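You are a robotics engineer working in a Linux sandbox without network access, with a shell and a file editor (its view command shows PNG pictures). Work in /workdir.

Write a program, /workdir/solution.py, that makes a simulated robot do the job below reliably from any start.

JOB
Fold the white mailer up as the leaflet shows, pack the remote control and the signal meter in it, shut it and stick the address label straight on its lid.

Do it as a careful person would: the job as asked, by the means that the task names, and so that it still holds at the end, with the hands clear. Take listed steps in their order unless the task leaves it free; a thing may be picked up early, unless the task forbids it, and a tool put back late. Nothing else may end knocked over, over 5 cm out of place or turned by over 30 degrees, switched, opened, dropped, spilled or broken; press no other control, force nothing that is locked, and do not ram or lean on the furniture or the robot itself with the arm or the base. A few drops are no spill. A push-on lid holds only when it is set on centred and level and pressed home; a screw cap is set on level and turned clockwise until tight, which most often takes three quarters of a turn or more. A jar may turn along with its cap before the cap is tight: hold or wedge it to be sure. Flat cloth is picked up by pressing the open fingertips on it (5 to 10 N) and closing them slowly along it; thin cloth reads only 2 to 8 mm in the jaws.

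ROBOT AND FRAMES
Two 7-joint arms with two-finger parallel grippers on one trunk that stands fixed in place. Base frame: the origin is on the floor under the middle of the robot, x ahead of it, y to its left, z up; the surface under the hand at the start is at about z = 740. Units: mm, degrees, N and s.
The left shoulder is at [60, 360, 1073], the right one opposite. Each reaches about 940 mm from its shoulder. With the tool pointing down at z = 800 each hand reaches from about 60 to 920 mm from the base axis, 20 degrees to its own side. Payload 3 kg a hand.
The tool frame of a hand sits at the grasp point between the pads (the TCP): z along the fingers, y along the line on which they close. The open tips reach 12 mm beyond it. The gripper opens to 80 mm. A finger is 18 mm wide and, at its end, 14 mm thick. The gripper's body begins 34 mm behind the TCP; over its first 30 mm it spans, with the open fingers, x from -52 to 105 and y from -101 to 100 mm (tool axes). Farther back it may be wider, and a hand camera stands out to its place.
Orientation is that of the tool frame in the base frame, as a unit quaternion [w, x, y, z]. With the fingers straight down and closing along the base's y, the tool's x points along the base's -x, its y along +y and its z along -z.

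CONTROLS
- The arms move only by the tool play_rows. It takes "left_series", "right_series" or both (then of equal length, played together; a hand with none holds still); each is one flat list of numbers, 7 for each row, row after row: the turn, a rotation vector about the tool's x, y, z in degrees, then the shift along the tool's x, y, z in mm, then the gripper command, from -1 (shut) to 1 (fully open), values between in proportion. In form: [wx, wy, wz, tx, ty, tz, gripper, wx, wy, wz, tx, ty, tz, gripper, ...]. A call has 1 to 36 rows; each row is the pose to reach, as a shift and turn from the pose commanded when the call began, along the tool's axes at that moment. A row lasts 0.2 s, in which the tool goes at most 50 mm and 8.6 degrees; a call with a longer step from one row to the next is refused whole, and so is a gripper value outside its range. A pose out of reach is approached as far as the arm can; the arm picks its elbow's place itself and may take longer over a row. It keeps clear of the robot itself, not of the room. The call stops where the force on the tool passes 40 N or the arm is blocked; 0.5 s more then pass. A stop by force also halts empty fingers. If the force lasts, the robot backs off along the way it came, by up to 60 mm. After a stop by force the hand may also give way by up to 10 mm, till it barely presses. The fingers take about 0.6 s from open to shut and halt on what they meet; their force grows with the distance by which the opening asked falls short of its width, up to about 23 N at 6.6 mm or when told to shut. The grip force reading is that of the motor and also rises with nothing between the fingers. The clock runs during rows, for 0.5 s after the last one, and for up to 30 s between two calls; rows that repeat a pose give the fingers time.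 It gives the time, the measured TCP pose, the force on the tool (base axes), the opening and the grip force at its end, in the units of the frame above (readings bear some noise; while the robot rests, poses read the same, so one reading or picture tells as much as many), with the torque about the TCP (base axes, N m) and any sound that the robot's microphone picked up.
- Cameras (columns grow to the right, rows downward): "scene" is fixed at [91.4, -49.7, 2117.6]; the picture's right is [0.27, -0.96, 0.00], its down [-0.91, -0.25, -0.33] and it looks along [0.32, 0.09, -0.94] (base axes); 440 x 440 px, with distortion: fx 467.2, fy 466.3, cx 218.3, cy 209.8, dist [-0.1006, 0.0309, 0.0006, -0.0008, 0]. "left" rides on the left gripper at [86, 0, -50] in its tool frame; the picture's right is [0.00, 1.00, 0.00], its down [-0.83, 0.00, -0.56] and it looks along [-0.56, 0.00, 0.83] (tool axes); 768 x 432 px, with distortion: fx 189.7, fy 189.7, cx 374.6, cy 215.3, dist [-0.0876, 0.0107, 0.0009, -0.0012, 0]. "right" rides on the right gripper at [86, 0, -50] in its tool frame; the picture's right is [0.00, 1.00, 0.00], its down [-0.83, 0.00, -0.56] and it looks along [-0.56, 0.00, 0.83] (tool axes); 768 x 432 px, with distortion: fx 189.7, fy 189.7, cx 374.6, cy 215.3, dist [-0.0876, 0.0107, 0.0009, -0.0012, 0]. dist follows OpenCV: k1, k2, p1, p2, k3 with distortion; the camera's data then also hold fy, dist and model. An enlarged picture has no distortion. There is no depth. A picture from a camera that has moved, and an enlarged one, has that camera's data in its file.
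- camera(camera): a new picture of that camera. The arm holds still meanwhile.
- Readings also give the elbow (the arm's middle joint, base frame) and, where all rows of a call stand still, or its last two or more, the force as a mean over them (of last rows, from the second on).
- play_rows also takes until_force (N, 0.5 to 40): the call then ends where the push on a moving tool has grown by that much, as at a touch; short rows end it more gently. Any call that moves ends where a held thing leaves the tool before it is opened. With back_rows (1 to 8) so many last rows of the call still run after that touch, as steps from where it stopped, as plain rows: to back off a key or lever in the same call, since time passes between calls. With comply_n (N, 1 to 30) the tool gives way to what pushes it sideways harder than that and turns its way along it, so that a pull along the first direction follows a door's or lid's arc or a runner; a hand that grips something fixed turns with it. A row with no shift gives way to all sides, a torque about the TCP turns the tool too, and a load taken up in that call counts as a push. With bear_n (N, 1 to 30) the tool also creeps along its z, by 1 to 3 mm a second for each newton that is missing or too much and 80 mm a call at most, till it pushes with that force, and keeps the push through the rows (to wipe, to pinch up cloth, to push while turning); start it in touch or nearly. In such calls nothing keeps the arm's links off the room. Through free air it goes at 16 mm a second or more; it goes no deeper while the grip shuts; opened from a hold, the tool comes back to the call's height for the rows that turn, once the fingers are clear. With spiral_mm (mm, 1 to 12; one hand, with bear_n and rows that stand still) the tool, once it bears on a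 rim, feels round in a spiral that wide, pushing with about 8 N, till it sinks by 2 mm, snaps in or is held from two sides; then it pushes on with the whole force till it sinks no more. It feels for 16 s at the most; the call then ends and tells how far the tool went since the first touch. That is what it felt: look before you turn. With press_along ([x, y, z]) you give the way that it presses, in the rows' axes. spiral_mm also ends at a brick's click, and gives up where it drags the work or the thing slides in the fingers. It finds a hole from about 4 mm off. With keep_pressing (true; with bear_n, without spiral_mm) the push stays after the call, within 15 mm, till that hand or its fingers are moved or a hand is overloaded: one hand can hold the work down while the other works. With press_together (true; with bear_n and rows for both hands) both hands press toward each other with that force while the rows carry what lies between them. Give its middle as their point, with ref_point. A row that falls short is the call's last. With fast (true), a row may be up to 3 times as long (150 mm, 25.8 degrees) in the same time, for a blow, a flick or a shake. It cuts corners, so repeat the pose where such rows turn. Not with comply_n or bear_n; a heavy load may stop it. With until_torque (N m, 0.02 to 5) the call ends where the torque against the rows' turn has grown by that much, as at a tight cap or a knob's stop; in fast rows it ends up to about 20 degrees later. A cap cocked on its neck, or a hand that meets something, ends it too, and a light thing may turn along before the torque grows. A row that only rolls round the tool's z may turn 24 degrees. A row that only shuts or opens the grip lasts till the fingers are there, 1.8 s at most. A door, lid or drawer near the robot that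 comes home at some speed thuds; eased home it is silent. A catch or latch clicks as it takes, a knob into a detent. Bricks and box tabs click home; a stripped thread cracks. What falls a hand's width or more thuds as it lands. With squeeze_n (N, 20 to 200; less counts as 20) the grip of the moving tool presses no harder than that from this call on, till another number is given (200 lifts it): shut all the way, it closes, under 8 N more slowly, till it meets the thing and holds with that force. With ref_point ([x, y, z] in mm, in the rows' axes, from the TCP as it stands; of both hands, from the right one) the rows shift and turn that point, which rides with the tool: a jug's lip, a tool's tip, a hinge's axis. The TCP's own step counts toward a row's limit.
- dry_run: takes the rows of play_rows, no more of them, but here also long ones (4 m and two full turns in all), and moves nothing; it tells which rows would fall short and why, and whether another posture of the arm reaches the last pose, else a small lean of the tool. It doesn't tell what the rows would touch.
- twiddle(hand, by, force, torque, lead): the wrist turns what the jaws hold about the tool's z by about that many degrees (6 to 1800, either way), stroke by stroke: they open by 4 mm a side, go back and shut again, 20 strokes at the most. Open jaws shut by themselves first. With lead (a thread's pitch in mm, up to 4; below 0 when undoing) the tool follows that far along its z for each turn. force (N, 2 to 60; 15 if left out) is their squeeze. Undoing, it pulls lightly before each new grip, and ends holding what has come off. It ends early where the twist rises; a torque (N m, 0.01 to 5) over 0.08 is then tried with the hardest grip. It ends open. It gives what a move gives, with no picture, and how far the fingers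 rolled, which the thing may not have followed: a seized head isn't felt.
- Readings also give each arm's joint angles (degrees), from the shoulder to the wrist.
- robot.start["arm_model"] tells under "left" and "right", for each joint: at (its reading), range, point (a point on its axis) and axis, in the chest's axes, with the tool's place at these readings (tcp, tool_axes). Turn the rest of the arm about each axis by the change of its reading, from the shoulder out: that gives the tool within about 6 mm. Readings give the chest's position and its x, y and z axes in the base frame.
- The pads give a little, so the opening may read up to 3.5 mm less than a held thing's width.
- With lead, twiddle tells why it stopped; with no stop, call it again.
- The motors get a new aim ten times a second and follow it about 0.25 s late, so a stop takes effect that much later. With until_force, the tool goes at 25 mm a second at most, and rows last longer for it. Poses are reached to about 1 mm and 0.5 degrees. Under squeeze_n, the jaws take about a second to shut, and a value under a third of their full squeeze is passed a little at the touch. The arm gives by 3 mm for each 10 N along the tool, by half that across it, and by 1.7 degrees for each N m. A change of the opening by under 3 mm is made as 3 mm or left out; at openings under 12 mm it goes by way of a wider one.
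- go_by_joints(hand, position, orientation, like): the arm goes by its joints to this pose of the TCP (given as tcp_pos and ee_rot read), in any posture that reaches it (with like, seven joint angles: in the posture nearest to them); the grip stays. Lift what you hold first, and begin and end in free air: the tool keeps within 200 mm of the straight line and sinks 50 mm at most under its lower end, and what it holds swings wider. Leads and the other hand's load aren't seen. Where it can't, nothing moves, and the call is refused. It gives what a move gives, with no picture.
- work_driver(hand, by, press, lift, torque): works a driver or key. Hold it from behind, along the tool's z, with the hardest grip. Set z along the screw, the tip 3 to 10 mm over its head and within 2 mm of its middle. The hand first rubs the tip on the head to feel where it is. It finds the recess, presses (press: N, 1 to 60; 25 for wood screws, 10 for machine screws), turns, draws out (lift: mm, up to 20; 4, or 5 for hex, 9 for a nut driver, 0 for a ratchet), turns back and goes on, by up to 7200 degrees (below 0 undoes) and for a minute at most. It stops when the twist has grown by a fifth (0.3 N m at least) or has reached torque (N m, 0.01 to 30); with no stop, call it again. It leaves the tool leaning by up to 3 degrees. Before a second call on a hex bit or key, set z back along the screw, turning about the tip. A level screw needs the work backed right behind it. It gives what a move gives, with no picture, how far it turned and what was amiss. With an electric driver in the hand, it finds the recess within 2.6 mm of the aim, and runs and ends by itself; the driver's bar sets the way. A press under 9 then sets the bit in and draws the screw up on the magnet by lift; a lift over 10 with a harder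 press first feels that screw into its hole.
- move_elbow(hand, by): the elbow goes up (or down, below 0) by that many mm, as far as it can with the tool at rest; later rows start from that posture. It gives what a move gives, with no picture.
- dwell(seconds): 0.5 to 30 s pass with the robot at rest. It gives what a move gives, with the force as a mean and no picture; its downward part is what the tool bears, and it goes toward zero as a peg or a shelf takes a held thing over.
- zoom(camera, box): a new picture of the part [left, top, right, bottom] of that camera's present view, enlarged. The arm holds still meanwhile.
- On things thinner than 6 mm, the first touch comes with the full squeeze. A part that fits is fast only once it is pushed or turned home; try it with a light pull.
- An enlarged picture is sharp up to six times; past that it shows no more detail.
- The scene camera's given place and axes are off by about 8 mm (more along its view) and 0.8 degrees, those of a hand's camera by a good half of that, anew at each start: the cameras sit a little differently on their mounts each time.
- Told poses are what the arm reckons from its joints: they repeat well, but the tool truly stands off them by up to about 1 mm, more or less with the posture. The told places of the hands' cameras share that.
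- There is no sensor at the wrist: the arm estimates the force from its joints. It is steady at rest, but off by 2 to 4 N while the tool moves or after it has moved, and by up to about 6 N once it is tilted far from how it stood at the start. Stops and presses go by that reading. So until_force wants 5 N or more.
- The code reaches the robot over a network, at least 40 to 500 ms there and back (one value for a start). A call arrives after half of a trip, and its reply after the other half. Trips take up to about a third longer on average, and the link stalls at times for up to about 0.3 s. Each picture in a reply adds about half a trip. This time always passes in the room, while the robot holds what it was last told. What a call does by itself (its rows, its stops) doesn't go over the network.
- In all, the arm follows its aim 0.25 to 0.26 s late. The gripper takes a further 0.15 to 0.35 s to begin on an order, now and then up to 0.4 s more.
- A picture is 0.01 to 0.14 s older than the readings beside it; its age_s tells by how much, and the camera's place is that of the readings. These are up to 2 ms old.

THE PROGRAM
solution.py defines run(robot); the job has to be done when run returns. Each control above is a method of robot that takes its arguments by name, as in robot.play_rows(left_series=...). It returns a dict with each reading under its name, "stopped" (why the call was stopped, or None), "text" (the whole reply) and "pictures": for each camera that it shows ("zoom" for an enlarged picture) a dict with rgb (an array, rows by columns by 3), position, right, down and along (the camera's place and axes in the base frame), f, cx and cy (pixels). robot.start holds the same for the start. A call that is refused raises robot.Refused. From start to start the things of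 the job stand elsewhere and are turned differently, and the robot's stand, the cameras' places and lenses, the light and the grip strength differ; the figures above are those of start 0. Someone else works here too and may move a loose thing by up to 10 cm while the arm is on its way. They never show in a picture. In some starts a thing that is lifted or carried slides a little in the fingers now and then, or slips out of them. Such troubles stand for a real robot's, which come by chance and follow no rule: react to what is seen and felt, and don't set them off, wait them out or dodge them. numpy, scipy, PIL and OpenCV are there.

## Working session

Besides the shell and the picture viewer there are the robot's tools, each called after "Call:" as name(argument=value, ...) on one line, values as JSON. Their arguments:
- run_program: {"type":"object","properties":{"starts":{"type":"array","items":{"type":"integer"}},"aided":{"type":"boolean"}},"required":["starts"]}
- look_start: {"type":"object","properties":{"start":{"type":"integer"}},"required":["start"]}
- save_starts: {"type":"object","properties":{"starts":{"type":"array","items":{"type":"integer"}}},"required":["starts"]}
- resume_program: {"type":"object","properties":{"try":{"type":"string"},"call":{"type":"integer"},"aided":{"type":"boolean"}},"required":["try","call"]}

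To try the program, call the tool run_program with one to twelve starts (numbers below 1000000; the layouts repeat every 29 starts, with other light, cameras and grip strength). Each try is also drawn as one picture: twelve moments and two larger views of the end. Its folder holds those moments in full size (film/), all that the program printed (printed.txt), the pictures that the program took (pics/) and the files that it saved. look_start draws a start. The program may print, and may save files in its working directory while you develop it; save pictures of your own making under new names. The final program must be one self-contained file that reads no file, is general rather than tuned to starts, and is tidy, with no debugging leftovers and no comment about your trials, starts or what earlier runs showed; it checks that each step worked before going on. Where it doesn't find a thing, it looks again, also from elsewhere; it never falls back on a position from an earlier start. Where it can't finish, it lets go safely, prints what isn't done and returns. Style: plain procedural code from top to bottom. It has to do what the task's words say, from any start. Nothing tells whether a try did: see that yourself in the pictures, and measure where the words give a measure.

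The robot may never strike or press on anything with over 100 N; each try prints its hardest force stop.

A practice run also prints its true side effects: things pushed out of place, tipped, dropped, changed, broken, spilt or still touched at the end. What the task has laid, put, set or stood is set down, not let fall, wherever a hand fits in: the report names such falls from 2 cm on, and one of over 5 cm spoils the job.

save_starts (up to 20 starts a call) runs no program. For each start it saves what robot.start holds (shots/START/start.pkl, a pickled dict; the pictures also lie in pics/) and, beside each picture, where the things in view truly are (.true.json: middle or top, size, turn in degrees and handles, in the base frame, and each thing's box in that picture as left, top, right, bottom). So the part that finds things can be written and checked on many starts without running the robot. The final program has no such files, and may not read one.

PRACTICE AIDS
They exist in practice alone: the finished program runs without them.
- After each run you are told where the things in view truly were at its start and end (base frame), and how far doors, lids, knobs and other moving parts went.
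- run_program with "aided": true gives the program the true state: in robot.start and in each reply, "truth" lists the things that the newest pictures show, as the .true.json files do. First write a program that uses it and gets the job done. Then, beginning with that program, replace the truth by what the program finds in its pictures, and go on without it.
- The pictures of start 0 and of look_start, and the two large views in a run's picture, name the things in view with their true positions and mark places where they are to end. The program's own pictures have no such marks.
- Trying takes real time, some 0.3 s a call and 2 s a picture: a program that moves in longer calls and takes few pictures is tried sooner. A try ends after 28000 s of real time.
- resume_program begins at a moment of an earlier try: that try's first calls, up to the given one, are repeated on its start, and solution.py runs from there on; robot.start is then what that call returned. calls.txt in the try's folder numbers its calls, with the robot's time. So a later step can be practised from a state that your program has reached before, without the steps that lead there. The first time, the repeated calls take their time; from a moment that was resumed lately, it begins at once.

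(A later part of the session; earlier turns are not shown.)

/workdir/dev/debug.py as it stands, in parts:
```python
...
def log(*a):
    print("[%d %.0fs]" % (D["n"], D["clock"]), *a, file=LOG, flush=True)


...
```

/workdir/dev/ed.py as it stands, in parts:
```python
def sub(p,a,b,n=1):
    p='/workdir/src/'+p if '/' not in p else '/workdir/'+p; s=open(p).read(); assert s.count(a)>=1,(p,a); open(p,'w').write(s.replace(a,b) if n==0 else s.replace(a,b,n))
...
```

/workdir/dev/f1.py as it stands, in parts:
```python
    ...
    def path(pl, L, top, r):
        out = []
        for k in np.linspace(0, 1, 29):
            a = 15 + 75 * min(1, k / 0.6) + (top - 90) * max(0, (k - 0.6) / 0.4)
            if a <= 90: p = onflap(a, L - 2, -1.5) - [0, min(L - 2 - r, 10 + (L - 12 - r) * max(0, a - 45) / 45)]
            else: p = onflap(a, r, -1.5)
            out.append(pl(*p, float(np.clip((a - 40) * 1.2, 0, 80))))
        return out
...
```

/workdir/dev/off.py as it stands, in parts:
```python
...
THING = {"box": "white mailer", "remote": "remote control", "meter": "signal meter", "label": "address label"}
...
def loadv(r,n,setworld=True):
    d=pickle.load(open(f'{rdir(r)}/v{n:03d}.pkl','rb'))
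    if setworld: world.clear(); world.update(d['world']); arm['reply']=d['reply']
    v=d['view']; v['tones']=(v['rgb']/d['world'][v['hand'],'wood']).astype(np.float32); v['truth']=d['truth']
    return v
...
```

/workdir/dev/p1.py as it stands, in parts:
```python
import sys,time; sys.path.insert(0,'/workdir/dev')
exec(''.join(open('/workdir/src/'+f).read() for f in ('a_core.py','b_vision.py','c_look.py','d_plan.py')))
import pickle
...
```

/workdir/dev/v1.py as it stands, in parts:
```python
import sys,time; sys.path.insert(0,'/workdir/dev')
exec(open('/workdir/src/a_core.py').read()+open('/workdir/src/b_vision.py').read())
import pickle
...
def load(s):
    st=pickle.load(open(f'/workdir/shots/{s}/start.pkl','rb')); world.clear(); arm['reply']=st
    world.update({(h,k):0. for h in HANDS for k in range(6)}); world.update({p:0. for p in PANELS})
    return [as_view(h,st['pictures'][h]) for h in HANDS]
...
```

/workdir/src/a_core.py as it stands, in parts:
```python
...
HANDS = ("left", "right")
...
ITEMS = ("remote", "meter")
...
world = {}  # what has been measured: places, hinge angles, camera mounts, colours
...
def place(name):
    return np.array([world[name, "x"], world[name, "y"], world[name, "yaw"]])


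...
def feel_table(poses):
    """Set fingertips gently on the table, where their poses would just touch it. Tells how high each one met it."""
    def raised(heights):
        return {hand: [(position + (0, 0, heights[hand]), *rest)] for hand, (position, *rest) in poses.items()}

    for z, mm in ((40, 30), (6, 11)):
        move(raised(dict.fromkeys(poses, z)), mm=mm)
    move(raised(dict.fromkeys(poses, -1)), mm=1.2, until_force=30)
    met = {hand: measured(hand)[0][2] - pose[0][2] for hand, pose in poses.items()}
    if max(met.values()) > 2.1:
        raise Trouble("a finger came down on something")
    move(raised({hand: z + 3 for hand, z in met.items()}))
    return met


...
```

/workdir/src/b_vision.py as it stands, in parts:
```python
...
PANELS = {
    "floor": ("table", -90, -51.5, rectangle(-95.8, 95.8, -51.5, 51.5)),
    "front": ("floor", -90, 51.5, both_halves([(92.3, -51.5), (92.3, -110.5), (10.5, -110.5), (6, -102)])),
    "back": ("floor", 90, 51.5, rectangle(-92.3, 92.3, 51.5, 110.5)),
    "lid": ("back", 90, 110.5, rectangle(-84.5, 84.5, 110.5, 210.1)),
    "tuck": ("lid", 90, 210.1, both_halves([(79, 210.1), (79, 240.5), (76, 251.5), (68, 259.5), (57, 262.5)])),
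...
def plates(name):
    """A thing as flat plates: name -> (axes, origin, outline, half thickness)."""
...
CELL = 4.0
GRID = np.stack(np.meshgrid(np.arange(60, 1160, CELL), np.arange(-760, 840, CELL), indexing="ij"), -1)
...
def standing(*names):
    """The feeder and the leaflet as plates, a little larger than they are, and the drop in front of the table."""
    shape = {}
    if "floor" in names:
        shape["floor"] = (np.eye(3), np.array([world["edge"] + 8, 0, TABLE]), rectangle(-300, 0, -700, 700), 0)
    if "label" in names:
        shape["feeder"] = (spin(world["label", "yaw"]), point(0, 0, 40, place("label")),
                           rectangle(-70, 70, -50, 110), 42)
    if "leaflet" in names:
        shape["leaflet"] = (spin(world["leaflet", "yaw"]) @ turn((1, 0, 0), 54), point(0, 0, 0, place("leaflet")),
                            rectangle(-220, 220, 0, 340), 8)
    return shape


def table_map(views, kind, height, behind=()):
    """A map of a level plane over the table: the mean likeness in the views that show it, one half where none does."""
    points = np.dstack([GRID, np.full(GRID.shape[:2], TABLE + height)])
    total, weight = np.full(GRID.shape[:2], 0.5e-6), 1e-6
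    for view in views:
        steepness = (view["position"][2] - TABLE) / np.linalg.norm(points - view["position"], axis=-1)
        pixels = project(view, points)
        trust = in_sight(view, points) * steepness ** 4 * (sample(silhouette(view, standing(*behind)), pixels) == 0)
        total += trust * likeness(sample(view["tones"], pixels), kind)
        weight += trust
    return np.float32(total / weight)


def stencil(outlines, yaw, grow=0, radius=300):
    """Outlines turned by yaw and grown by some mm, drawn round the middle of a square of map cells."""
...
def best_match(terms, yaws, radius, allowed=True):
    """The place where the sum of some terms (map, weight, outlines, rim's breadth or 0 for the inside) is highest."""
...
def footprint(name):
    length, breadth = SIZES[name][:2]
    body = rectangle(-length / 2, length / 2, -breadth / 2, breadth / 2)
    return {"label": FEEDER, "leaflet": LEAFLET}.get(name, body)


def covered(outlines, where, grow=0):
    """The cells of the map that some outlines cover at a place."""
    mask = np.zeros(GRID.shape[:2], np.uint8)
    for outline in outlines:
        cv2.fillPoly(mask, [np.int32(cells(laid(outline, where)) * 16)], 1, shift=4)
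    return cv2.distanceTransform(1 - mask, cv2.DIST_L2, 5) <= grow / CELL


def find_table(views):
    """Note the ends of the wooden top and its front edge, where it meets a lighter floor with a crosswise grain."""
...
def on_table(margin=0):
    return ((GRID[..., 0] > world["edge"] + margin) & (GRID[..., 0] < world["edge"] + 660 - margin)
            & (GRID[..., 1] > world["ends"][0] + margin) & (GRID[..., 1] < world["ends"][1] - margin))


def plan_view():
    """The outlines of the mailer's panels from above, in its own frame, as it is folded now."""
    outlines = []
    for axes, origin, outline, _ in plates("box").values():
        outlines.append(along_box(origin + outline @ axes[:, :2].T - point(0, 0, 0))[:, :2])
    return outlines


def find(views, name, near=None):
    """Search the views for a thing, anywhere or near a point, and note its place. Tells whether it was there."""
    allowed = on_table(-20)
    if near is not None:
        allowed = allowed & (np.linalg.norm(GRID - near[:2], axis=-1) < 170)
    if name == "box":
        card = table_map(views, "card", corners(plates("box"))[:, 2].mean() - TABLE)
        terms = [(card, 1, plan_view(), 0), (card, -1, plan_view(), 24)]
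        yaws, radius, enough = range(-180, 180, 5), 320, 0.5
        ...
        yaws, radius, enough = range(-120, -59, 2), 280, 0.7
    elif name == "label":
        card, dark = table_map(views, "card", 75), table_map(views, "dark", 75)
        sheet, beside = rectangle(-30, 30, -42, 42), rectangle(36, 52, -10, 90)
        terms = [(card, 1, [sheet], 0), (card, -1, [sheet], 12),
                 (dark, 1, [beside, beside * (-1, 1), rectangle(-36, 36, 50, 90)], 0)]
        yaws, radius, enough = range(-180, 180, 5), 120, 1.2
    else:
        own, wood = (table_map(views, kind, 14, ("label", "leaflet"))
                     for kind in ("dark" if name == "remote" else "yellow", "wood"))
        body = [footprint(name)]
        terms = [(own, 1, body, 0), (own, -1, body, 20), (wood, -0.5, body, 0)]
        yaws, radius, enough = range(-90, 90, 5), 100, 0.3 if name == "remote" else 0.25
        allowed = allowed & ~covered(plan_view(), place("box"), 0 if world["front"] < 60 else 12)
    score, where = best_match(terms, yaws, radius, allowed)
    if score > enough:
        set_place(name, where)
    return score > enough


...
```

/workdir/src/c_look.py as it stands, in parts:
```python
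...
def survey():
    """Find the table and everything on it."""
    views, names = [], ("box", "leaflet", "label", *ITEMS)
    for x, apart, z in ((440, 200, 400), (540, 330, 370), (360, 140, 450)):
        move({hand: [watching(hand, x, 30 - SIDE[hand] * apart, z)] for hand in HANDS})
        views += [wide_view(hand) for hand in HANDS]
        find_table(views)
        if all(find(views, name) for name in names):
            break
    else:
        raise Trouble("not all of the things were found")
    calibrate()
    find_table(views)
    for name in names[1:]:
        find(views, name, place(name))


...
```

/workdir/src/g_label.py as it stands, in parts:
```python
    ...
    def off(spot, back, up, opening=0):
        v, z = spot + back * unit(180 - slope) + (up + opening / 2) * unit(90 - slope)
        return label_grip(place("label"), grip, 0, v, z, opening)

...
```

```bash
cd /workdir && cat > /tmp/t.py <<'E'
exec(open('dev/off.py').read())
S=pickle.load(open('/tmp/surveys.pkl','rb'))
imgs=[]
for s in sorted(S):
    d=S[s]; world.clear(); world.update(d['world'])
    vs=[dict(v,tones=v['tones'].astype(np.float32)) for v in d['vs']]
    line=f'{s:3d} '
    for cal in (0,1):
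        world.update(d['world'])
        if not cal:
            world.update({(h,k):0. for h in HANDS for k in range(6)})
        find_table(vs)
        wood=table_map(vs,'wood',14,('label','leaflet'))
        for name in ITEMS:
            own=table_map(vs,'dark' if name=='remote' else 'yellow',14,('label','leaflet'))
            body=[footprint(name)]
            terms = [(own, 1, body, 0), (own, -1, body, 20), (wood, -0.5, body, 0)]
            near=np.linalg.norm(GRID-d['T'][name][:2],axis=-1)
            free=~covered(plan_view(), place("box"), 0)
            a=best_match(terms,range(-90,90,10),100,near<25)
            b=best_match(terms,range(-90,90,10),100,(near>100)&free&on_table(-20))
            c=best_match(terms,range(-90,90,10),100,(near>100)&free&on_table(15))
            line+=f' | {name[0]} {a[0]:.2f} {b[0]:.2f} {c[0]:.2f}'+('!' if b[0]>a[0]-0.1 else ' ')
    T=d['T']
    print(line,'edge gap',[int(min(T[n][0]-world['edge'],world['ends'][1]-T[n][1])) for n in ITEMS],'sh',[int(np.hypot(T[n][0]-60,abs(T[n][1])-360)) for n in ITEMS],flush=True)
E
python /tmp/t.py
```

```text
  0  | r 0.66 0.42 0.42  | m 0.45 0.07 0.07  | r 0.66 0.44 0.44  | m 0.48 0.09 0.09  edge gap [143, 290] sh [443, 584]
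  1  | r 0.54 0.45 0.45! | m 0.41 0.04 0.02  | r 0.60 0.42 0.34  | m 0.48 0.02 0.02  edge gap [197, 272] sh [390, 610]
  2  | r 0.59 0.43 0.42  | m 0.51 0.08 0.08  | r 0.59 0.43 0.43  | m 0.43 0.11 0.11  edge gap [158, 256] sh [504, 627]
  3  | r 0.50 0.44 0.44! | m 0.42 0.09 0.09  | r 0.58 0.45 0.36  | m 0.40 0.11 0.11  edge gap [244, 310] sh [578, 693]
  4  | r 0.70 0.49 0.12  | m 0.49 0.03 0.03  | r 0.66 0.42 0.34  | m 0.47 0.02 0.02  edge gap [185, 256] sh [455, 600]
  5  | r 0.66 0.44 0.40  | m 0.52 0.03 0.03  | r 0.66 0.39 0.18  | m 0.52 0.05 0.05  edge gap [163, 303] sh [397, 560]
  6  | r 0.56 0.51 0.42! | m 0.44 0.02 0.02  | r 0.64 0.53 0.23  | m 0.50 0.01 0.01  edge gap [112, 237] sh [294, 506]
  7  | r 0.67 0.47 0.22  | m 0.38 0.05 0.01  | r 0.67 0.44 0.32  | m 0.36 0.06 -0.00  edge gap [212, 150] sh [666, 435]
  8  | r 0.52 0.41 0.41  | m 0.38 0.05 0.05  | r 0.58 0.42 0.30  | m 0.48 0.04 0.04  edge gap [361, 98] sh [566, 317]
  9  | r 0.64 0.43 0.20  | m 0.48 0.02 0.02  | r 0.65 0.42 0.16  | m 0.49 0.03 0.03  edge gap [96, 260] sh [330, 649]
 10  | r 0.51 0.42 0.42! | m 0.40 0.02 0.02  | r 0.63 0.43 0.41  | m 0.43 0.02 0.02  edge gap [115, 181] sh [489, 649]
 11  | r 0.71 0.43 0.22  | m 0.53 0.01 0.01  | r 0.61 0.44 0.44  | m 0.50 0.01 -0.00  edge gap [298, 170] sh [714, 514]
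 12  | r 0.66 0.42 0.24  | m 0.52 0.02 0.02  | r 0.65 0.42 0.37  | m 0.50 0.02 0.01  edge gap [185, 366] sh [415, 607]
 13  | r 0.66 0.44 0.44  | m 0.50 0.02 0.02  | r 0.70 0.42 0.31  | m 0.54 0.00 0.00  edge gap [103, 235] sh [297, 417]
 14  | r 0.62 0.43 0.29  | m 0.49 0.01 0.01  | r 0.61 0.42 0.33  | m 0.49 0.02 0.01  edge gap [151, 317] sh [351, 551]
 15  | r 0.48 0.45 0.42! | m 0.45 0.01 0.01  | r 0.56 0.40 0.36  | m 0.49 0.01 0.01  edge gap [124, 310] sh [330, 531]
 16  | r 0.57 0.43 0.43  | m 0.42 0.09 0.09  | r 0.60 0.42 0.19  | m 0.47 0.10 0.10  edge gap [236, 188] sh [534, 583]
 17  | r 0.45 0.45 0.45! | m 0.48 0.08 0.08  | r 0.56 0.42 0.26  | m 0.54 0.07 0.07  edge gap [206, 141] sh [494, 436]
 18  | r 0.59 0.42 0.34  | m 0.50 0.01 0.01  | r 0.59 0.41 0.20  | m 0.51 0.01 0.01  edge gap [190, 157] sh [375, 515]
 19  | r 0.56 0.42 0.42  | m 0.34 0.02 0.02  | r 0.69 0.41 0.22  | m 0.40 0.05 0.01  edge gap [262, 104] sh [474, 301]
 20  | r 0.71 0.43 0.41  | m 0.39 0.01 0.01  | r 0.75 0.42 0.39  | m 0.44 0.01 0.01  edge gap [294, 213] sh [477, 555]
 21  | r 0.52 0.43 0.42! | m 0.37 0.02 0.02  | r 0.57 0.42 0.26  | m 0.38 0.02 0.02  edge gap [146, 264] sh [429, 710]
 22  | r 0.55 0.39 0.39  | m 0.52 0.02 0.01  | r 0.59 0.39 0.30  | m 0.46 0.01 0.01  edge gap [168, 309] sh [497, 524]
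 23  | r 0.62 0.41 0.41  | m 0.47 0.01 0.01  | r 0.67 0.41 0.30  | m 0.47 0.01 0.01  edge gap [164, 282] sh [405, 513]
 24  | r 0.60 0.42 0.41  | m 0.49 0.01 0.00  | r 0.58 0.44 0.44  | m 0.51 0.01 0.01  edge gap [176, 244] sh [513, 682]
 25  | r 0.58 0.42 0.42  | m 0.44 0.03 0.03  | r 0.64 0.39 0.27  | m 0.52 0.04 0.04  edge gap [142, 140] sh [324, 417]
 26  | r 0.69 0.42 0.18  | m 0.34 0.07 0.07  | r 0.67 0.42 0.25  | m 0.31 0.06 0.06  edge gap [89, 229] sh [290, 422]
 27  | r 0.64 0.39 0.39  | m 0.48 0.02 0.02  | r 0.63 0.40 0.40  | m 0.49 0.02 0.02  edge gap [263, 210] sh [501, 549]
 28  | r 0.55 0.43 0.43  | m 0.39 0.07 0.07  | r 0.64 0.42 0.34  | m 0.41 0.09 0.09  edge gap [199, 240] sh [481, 659]
 59  | r 0.68 0.41 0.39  | m 0.41 0.01 0.01  | r 0.69 0.41 0.35  | m 0.41 0.01 0.01  edge gap [201, 268] sh [390, 610]
 64  | r 0.51 0.43 0.43! | m 0.46 0.03 0.03  | r 0.60 0.43 0.23  | m 0.51 0.06 0.06  edge gap [111, 236] sh [293, 506]
 71  | r 0.64 0.43 0.43  | m 0.55 0.01 0.01  | r 0.71 0.40 0.24  | m 0.52 0.01 0.01  edge gap [99, 231] sh [297, 417]
 73  | r 0.67 0.34 0.31  | m 0.52 0.01 0.01  | r 0.68 0.36 0.29  | m 0.50 0.01 0.01  edge gap [124, 310] sh [330, 531]
 78  | r 0.65 0.45 0.45  | m 0.44 0.01 0.01  | r 0.71 0.40 0.24  | m 0.48 0.01 0.01  edge gap [294, 213] sh [477, 555]
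 86  | r 0.54 0.44 0.43  | m 0.46 0.09 0.09  | r 0.58 0.43 0.35  | m 0.47 0.10 0.10  edge gap [199, 240] sh [481, 659]
 90  | r 0.62 0.44 0.44  | m 0.43 0.10 0.10  | r 0.60 0.44 0.44  | m 0.41 0.11 0.11  edge gap [240, 318] sh [577, 693]
 95  | r 0.55 0.46 0.46! | m 0.36 0.06 0.06  | r 0.57 0.42 0.23  | m 0.45 0.05 0.05  edge gap [361, 98] sh [566, 317]
 99  | r 0.64 0.48 0.35  | m 0.53 0.04 0.04  | r 0.68 0.43 0.30  | m 0.50 0.01 0.00  edge gap [182, 362] sh [416, 607]
103  | r 0.58 0.44 0.44  | m 0.46 0.08 0.08  | r 0.59 0.44 0.32  | m 0.47 0.08 0.08  edge gap [236, 188] sh [534, 584]
116  | r 0.58 0.45 0.44  | m 0.41 0.07 0.07  | r 0.65 0.45 0.43  | m 0.48 0.06 0.06  edge gap [143, 290] sh [443, 584]
118  | r 0.63 0.41 0.14  | m 0.39 0.09 0.09  | r 0.61 0.43 0.22  | m 0.40 0.09 0.09  edge gap [158, 252] sh [504, 627]
120  | r 0.67 0.42 0.40  | m 0.47 0.02 0.02  | r 0.67 0.42 0.29  | m 0.47 0.03 0.03  edge gap [185, 256] sh [455, 600]
121  | r 0.58 0.41 0.38  | m 0.50 0.02 0.02  | r 0.59 0.41 0.39  | m 0.50 0.02 0.02  edge gap [163, 303] sh [397, 560]
125  | r 0.63 0.45 0.45  | m 0.48 0.03 0.03  | r 0.69 0.41 0.29  | m 0.48 0.03 0.02  edge gap [100, 264] sh [330, 649]
126  | r 0.62 0.44 0.36  | m 0.40 0.02 0.02  | r 0.72 0.42 0.21  | m 0.43 0.03 0.01  edge gap [111, 173] sh [489, 649]
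127  | r 0.68 0.42 0.30  | m 0.54 0.00 -0.00  | r 0.58 0.43 0.30  | m 0.50 0.00 0.00  edge gap [294, 174] sh [714, 514]
130  | r 0.62 0.44 0.32  | m 0.48 0.01 0.01  | r 0.61 0.42 0.23  | m 0.49 0.01 0.01  edge gap [151, 317] sh [351, 551]
133  | r 0.53 0.48 0.48! | m 0.53 0.10 0.10  | r 0.57 0.44 0.26  | m 0.53 0.10 0.10  edge gap [206, 141] sh [494, 436]
135  | r 0.75 0.44 0.44  | m 0.31 0.01 0.01  | r 0.76 0.41 0.24  | m 0.35 0.02 0.02  edge gap [262, 104] sh [474, 301]
137  | r 0.52 0.45 0.44! | m 0.35 0.03 0.01  | r 0.53 0.43 0.43! | m 0.37 0.05 0.02  edge gap [146, 261] sh [429, 710]
138  | r 0.66 0.36 0.31  | m 0.43 0.01 0.01  | r 0.64 0.37 0.21  | m 0.49 0.01 0.01  edge gap [164, 309] sh [497, 524]
139  | r 0.56 0.43 0.30  | m 0.45 0.03 0.01  | r 0.60 0.42 0.34  | m 0.47 0.03 0.01  edge gap [168, 286] sh [405, 513]
158  | r 0.60 0.43 0.41  | m 0.47 0.01 0.01  | r 0.67 0.42 0.33  | m 0.50 0.02 0.02  edge gap [103, 235] sh [297, 417]
160  | r 0.41 0.44 0.36! | m 0.48 0.04 0.01  | r 0.51 0.42 0.20! | m 0.51 0.04 0.01  edge gap [120, 306] sh [330, 531]
161  | r 0.44 0.42 0.41! | m 0.50 0.10 0.08  | r 0.58 0.46 0.37  | m 0.47 0.09 0.09  edge gap [236, 188] sh [534, 584]
162  | r 0.61 0.44 0.44  | m 0.50 0.09 0.09  | r 0.64 0.44 0.16  | m 0.54 0.10 0.10  edge gap [202, 141] sh [494, 436]
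163  | r 0.58 0.45 0.33  | m 0.49 0.03 0.02  | r 0.60 0.41 0.19  | m 0.49 0.03 0.03  edge gap [190, 157] sh [375, 515]
164  | r 0.72 0.40 0.40  | m 0.34 0.03 0.02  | r 0.73 0.40 0.12  | m 0.35 0.04 0.01  edge gap [262, 104] sh [474, 301]
165  | r 0.65 0.65 0.40! | m 0.37 0.01 0.01  | r 0.70 0.67 0.22! | m 0.49 0.01 0.01  edge gap [294, 217] sh [477, 555]
166  | r 0.58 0.43 0.31  | m 0.35 0.02 0.02  | r 0.58 0.44 0.34  | m 0.37 0.02 0.02  edge gap [146, 265] sh [429, 710]
167  | r 0.49 0.42 0.23! | m 0.46 0.01 0.01  | r 0.54 0.41 0.18  | m 0.46 0.01 0.01  edge gap [164, 313] sh [497, 524]
168  | r 0.60 0.52 0.52! | m 0.48 0.01 0.01  | r 0.62 0.42 0.42  | m 0.48 0.01 0.01  edge gap [168, 286] sh [405, 513]
169  | r 0.56 0.46 0.46  | m 0.59 -0.00 -0.00  | r 0.58 0.43 0.33  | m 0.51 0.00 0.00  edge gap [172, 240] sh [513, 682]
```

```bash
cd /workdir && cat > /tmp/t.py <<'E'
exec(open('dev/off.py').read())
S=pickle.load(open('/tmp/surveys.pkl','rb'))
def disc(mm): return cv2.getStructuringElement(cv2.MORPH_ELLIPSE,(int(mm/CELL)|1,)*2)
V={'a':(20,68),'b':(28,68),'c':(28,84),'d':(36,84)}
R={}
for s in sorted(S):
    d=S[s]; world.clear(); world.update(d['world'])
    vs=[dict(v,tones=v['tones'].astype(np.float32)) for v in d['vs']]
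    for cal in (0,1):
        world.update(d['world'])
        if not cal:
            world.update({(h,k):0. for h in HANDS for k in range(6)})
        find_table(vs)
        wood=table_map(vs,'wood',14,('label','leaflet'))
        for name in ITEMS:
            raw=table_map(vs,'dark' if name=='remote' else 'yellow',14,('label','leaflet'))
            body=[footprint(name)]
            near=np.linalg.norm(GRID-d['T'][name][:2],axis=-1)
            free=~covered(plan_view(), place("box"), 0)
            for k,(c,o) in V.items():
                own=cv2.morphologyEx(cv2.morphologyEx(np.where(on_table(-25),raw,np.float32(1)),cv2.MORPH_CLOSE,disc(c)),cv2.MORPH_TOPHAT,disc(o))
                best=-9
                for yaw in range(-90,90,15):
                    m=stencil(body,yaw,radius=100); r=stencil(body,yaw,20,100)-m
                    best=np.maximum(best,cv2.filter2D(own,-1,m/m.sum()-r/r.sum())-0.5*cv2.filter2D(wood,-1,m/m.sum()))
                f=np.where((near>100)&free&on_table(-20),best,-9)
                R.setdefault((k,name,cal),[]).append((s,best[near<25].max(),f.max(),*GRID[np.unravel_index(f.argmax(),f.shape)]))
for k in sorted(R):
    a=np.array(R[k]); print(k,'true %.2f %.2f'%(a[:,1].min(),np.median(a[:,1])),int(a[a[:,1].argmin(),0]),'false %.2f %.2f'%(a[:,2].max(),np.median(a[:,2])),[(int(r[0]),int(r[3]),int(r[4])) for r in a[np.argsort(-a[:,2])[:4]]])
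E
time python /tmp/t.py
```

```text
('a', 'meter', 0) true 0.34 0.48 1 false 0.16 0.02 [(161, 664, 596), (7, 684, 636), (16, 688, 584), (3, 688, 676)]
('a', 'meter', 1) true 0.34 0.50 26 false 0.13 0.02 [(7, 688, 632), (161, 692, 584), (137, 688, 628), (16, 684, 584)]
('a', 'remote', 0) true 0.46 0.62 161 false 0.27 0.09 [(127, 604, 720), (169, 396, 692), (126, 732, 716), (59, 604, -640)]
('a', 'remote', 1) true 0.52 0.64 127 false 0.16 0.08 [(126, 728, 720), (59, 608, -632), (103, 420, -632), (162, 420, -628)]
('b', 'meter', 0) true 0.31 0.47 26 false 0.15 0.02 [(161, 664, 596), (3, 688, 676), (7, 684, 636), (137, 680, 636)]
('b', 'meter', 1) true 0.35 0.52 26 false 0.14 0.02 [(3, 696, 680), (7, 688, 632), (137, 688, 628), (161, 692, 584)]
('b', 'remote', 0) true 0.46 0.63 161 false 0.25 0.08 [(127, 604, 720), (169, 384, 692), (126, 732, 716), (99, 432, 256)]
('b', 'remote', 1) true 0.52 0.65 127 false 0.13 0.07 [(126, 728, 720), (103, 420, -632), (59, 604, -632), (19, 320, -628)]
('c', 'meter', 0) true 0.34 0.50 1 false 0.17 0.03 [(161, 664, 596), (3, 688, 676), (0, 748, -524), (137, 680, 636)]
('c', 'meter', 1) true 0.35 0.52 26 false 0.15 0.04 [(3, 696, 680), (137, 688, 628), (7, 688, 632), (26, 744, -440)]
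('c', 'remote', 0) true 0.46 0.64 161 false 0.27 0.08 [(127, 604, 720), (169, 384, 692), (161, 684, 608), (126, 732, 716)]
('c', 'remote', 1) true 0.52 0.65 127 false 0.15 0.08 [(126, 728, 720), (103, 420, -632), (59, 604, -632), (28, 416, -584)]
('d', 'meter', 0) true 0.39 0.61 166 false 0.16 0.05 [(161, 664, 596), (137, 680, 636), (3, 688, 676), (116, 748, -532)]
('d', 'meter', 1) true 0.39 0.62 126 false 0.13 0.06 [(3, 696, 680), (7, 684, 632), (137, 688, 628), (133, 688, 584)]
('d', 'remote', 0) true 0.46 0.65 161 false 0.17 0.07 [(169, 384, 692), (127, 600, 720), (126, 732, 716), (99, 432, 256)]
('d', 'remote', 1) true 0.52 0.66 127 false 0.14 0.06 [(126, 732, 720), (103, 416, -632), (59, 604, -632), (19, 320, -628)]
real	2m40.671s
user	2m35.712s
sys	0m2.646s
```

```bash
cd /workdir && cat > /tmp/t2.py <<'E'
exec(open('dev/off.py').read())
import os,re
def disc(mm): return cv2.getStructuringElement(cv2.MORPH_ELLIPSE,(int(mm/CELL)|1,)*2)
V={'old':None,'a':(20,68),'c':(28,84),'d':(36,84),'e':(36,120),'f':(20,120)}
R={}
for d in sorted(glob.glob('runs/1*_start*')):
    if not os.path.exists(d+'/log.txt'): continue
    r=d.split('/')[1]; L=open(d+'/log.txt').read().split('\n')
    for i,l in enumerate(L):
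        m=re.match(r'\[(\d+) .*== find cpu \S+ (remote|meter)',l)
        if not m or int(m[1])<20 or 'camera wide' not in L[i-1]: continue
        n,name=int(m[1]),m[2]
        ns=[n-1,n] if 'camera wide' in L[i-2] else [n]
        if not os.path.exists(f'{d}/v{n:03d}.pkl'): continue
        vs=[loadv(r,k) for k in ns]
        for k in PANELS: world.setdefault(k,0.0)
        t=vs[-1]['truth'][THING[name]]
        if t['n']<ns[0]: continue
        wood=table_map(vs,'wood',14,('label','leaflet'))
        raw=table_map(vs,'dark' if name=='remote' else 'yellow',14,('label','leaflet'))
        body=[footprint(name)]
        near=np.linalg.norm(GRID-t['centre'][:2],axis=-1)
        free=~covered(plan_view(), place("box"), 0 if world["front"] < 60 else 12)
        for k,co in V.items():
            own=raw if co is None else cv2.morphologyEx(cv2.morphologyEx(np.where(on_table(-25),raw,np.float32(1)),cv2.MORPH_CLOSE,disc(co[0])),cv2.MORPH_TOPHAT,disc(co[1]))
            best=-9
            for yaw in t['yaw']+np.arange(0,180,20):
                mm=stencil(body,yaw,radius=100); rr=stencil(body,yaw,20,100)-mm
                best=np.maximum(best,cv2.filter2D(own,-1,mm/mm.sum()-rr/rr.sum())-0.5*cv2.filter2D(wood,-1,mm/mm.sum()))
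            f=np.where((near>100)&free&on_table(-20),best,-9); g=np.where(near<60,best,-9)
            R.setdefault((name,k),[]).append((best[near<25].max(),f.max(),near.ravel()[g.argmax()],(r,n,*GRID[np.unravel_index(f.argmax(),f.shape)].astype(int).tolist())))
for k in sorted(R):
    a=np.array([x[:3] for x in R[k]]); print(k,len(a),'true',np.percentile(a[:,0],(0,5,50)).round(2).tolist(),R[k][a[:,0].argmin()][3][:2],'false',np.percentile(a[:,1],(100,95,50)).round(2).tolist(),R[k][a[:,1].argmax()][3],'off',np.percentile(a[:,2],(100,95,50)).round(1).tolist())
E
time python /tmp/t2.py
```

```text
('meter', 'a') 211 true [-0.0, -0.0, 0.58] ('104_start86', 552) false [0.15, 0.07, -0.0] ('102_start16', 393, 328, 484) off [59.1, 52.5, 2.0]
('meter', 'c') 211 true [-0.0, -0.0, 0.61] ('104_start86', 552) false [0.15, 0.09, 0.0] ('121_start165', 468, 248, 304) off [59.1, 58.0, 2.0]
('meter', 'd') 211 true [-0.0, -0.0, 0.85] ('104_start86', 552) false [0.2, 0.1, 0.0] ('121_start165', 468, 248, 128) off [59.1, 58.0, 2.0]
('meter', 'e') 211 true [-0.0, -0.0, 0.85] ('104_start86', 552) false [0.21, 0.12, 0.01] ('121_start165', 468, 248, 128) off [59.2, 59.2, 2.0]
('meter', 'f') 211 true [-0.0, -0.0, 0.58] ('104_start86', 552) false [0.18, 0.1, 0.01] ('102_start16', 393, 328, 484) off [59.2, 59.2, 2.0]
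('meter', 'old') 211 true [-0.0, -0.0, 0.49] ('104_start86', 465) false [0.19, 0.06, 0.01] ('102_start16', 393, 324, 508) off [59.2, 59.2, 2.0]
('remote', 'a') 180 true [-0.25, 0.63, 0.72] ('121_start160', 575) false [0.56, 0.5, 0.16] ('121_start164', 477, 380, -92) off [59.8, 6.0, 2.2]
('remote', 'c') 180 true [-0.25, 0.63, 0.72] ('121_start160', 575) false [0.57, 0.51, 0.17] ('104_start78', 456, 476, 8) off [59.8, 6.0, 2.2]
('remote', 'd') 180 true [-0.25, 0.49, 0.71] ('121_start160', 575) false [0.56, 0.5, 0.15] ('104_start78', 456, 476, 8) off [59.8, 6.0, 2.2]
('remote', 'e') 180 true [-0.25, 0.63, 0.71] ('121_start160', 575) false [0.56, 0.51, 0.2] ('121_start162', 338, 480, -88) off [59.8, 6.0, 2.2]
('remote', 'f') 180 true [-0.25, 0.64, 0.72] ('121_start160', 575) false [0.61, 0.53, 0.24] ('108_start121', 386, 392, -108) off [59.8, 6.0, 2.2]
('remote', 'old') 180 true [-0.25, 0.57, 0.66] ('121_start160', 575) false [0.61, 0.53, 0.4] ('108_start121', 386, 396, -104) off [59.8, 6.0, 2.2]
real	4m8.597s
user	4m6.016s
sys	0m0.594s
```

```bash
cd /workdir && grep -n "table_map(\|standing(" src/*.py && cat > /tmp/e.py <<'E'
exec(open('dev/ed.py').read())
sub('b_vision.py','''    """The feeder and the leaflet as plates, a little larger than they are, and the drop in front of the table."""
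    shape = {}
''','''    """Plates for what hides the table: the mailer, the feeder, the leaflet, and the drop in front of it."""
    shape = plates("box") if "box" in names else {}
''')
sub('b_vision.py','''def table_map(views, kind, height, behind=()):
    """A map of a level plane over the table: the mean likeness in the views that show it, one half where none does."""''','''def table_map(views, kind, height, behind=(), unseen=0.5):
    """A map of a level plane over the table: the mean likeness in the views that show it."""''')
sub('b_vision.py','np.full(GRID.shape[:2], 0.5e-6), 1e-6','np.full(GRID.shape[:2], unseen * 1e-6), 1e-6')
sub('b_vision.py','''def find(views, name, near=None):''','''def small_patches(image):
    """A map with its small holes filled, and without the areas that are large or run off the table."""
    image = np.where(on_table(-25), image, np.float32(1))
    for operation, size in ((cv2.MORPH_CLOSE, 9), (cv2.MORPH_TOPHAT, 27)):
        image = cv2.morphologyEx(image, operation, cv2.getStructuringElement(cv2.MORPH_ELLIPSE, (size, size)))
    return image


def find(views, name, near=None):''')
sub('b_vision.py','''        own, wood = (table_map(views, kind, 14, ("label", "leaflet"))
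                     for kind in ("dark" if name == "remote" else "yellow", "wood"))
        body = [footprint(name)]
''','''        own, wood = (table_map(views, kind, 14, ("box", "label", "leaflet"), 0)
                     for kind in ("dark" if name == "remote" else "yellow", "wood"))
        own, body = small_patches(own), [footprint(name)]
''')
sub('b_vision.py','range(-90, 90, 5), 100, 0.3 if name == "remote" else 0.25','range(-90, 90, 5), 100, 0.28')
sub('c_look.py','''        find(views, name, place(name))
''','''        find(views, name)
''')
sub('a_core.py','dict.fromkeys(poses, -1)), mm=1.2','dict.fromkeys(poses, -2)), mm=1.2')
sub('a_core.py','> 2.1:','> 4.5:')
E
python /tmp/e.py; sed -n '/^def find_folded/,/^def search/p' src/b_vision.py;  sed -n '/^def plates/,/^def rim/p' src/b_vision.py
```

```text
src/b_vision.py:251:def standing(*names):
src/b_vision.py:265:def table_map(views, kind, height, behind=()):
src/b_vision.py:272:        trust = in_sight(view, points) * steepness ** 4 * (sample(silhouette(view, standing(*behind)), pixels) == 0)
src/b_vision.py:327:    wood = np.mean(table_map(views, "wood", 0)[abs(GRID[:, 0, 0] - 700) < 160], axis=0)
src/b_vision.py:332:    outward, sideways = (slope[ahead][:, beside] for slope in np.gradient(np.log(table_map(views, "shade", 0))))
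src/b_vision.py:356:        card = table_map(views, "card", corners(plates("box"))[:, 2].mean() - TABLE)
src/b_vision.py:360:        paper = table_map(views, "grey", 0) * ~covered(plan_view(), place("box"), 6)
src/b_vision.py:363:                 (table_map(views, "card", 0), 0.3, [foot + (0, 60)], 0)]
src/b_vision.py:366:        card, dark = table_map(views, "card", 75), table_map(views, "dark", 75)
src/b_vision.py:372:        own, wood = (table_map(views, kind, 14, ("label", "leaflet"))
src/b_vision.py:417:    maps = [(2 * table_map([view], "grey", 30, ("label", "leaflet")) - 1) * on_table() for view in views]
src/b_vision.py:437:        grey = np.where(silhouette(view, standing("floor"), 0.25), card, grey)
src/b_vision.py:438:        scores.append(np.where(silhouette(view, standing("label", "leaflet"), 0.25), -0.5, 2 * grey - 1) * area)
def find_folded(views, mm, yaws, hinge, angles):
    """Search at once for the place of the mailer as it is folded, and for the angle of one of its hinges."""
    maps = [(2 * table_map([view], "grey", 30, ("label", "leaflet")) - 1) * on_table() for view in views]
    allowed = np.linalg.norm(GRID - place("box")[:2], axis=-1) < mm
    best = (-np.inf,)
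    for world["box", "yaw"] in world["box", "yaw"] + yaws:
        for world[hinge] in angles:
            score = sum(cv2.filter2D(image, -1, stencil(shadow(view, 30), 0)) for view, image in zip(views, maps))
            spot = GRID[allowed][score[allowed].argmax()]
            best = max(best, (score[allowed].max(), *spot, world["box", "yaw"], world[hinge]))
    set_place("box", best[1:4])
    world[hinge] = float(best[4])


def search(views, choices):
def plates(name):
    """A thing as flat plates: name -> (axes, origin, outline, half thickness)."""
    axes = spin(world[name, "yaw"])
    if name != "box":
        length, breadth, low, high = SIZES[name]
        origin = point(0, 0, (low + high) / 2 + world.get((name, "rise"), 0), place(name))
        axes = axes @ turn((1, 0, 0), world.get((name, "roll"), 0)) @ turn((0, 1, 0), world.get((name, "pitch"), 0))
        return {name: (axes, origin, rectangle(-length / 2, length / 2, -breadth / 2, breadth / 2), (high - low) / 2)}
    found = {}
    for panel, (parent, azimuth, distance, outline) in PANELS.items():
        parent_axes, origin = (axes, point(0, 0, 1.5)) if parent == "table" else found[parent][:2]
        crease = np.append(distance * unit(azimuth), 0)
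        fold = turn((*unit(azimuth - 90), 0), world[panel])
        found[panel] = (parent_axes @ fold, origin + parent_axes @ (crease - fold @ crease), outline, 1.5)
    return found


def rim(outline, spacing=5):
```

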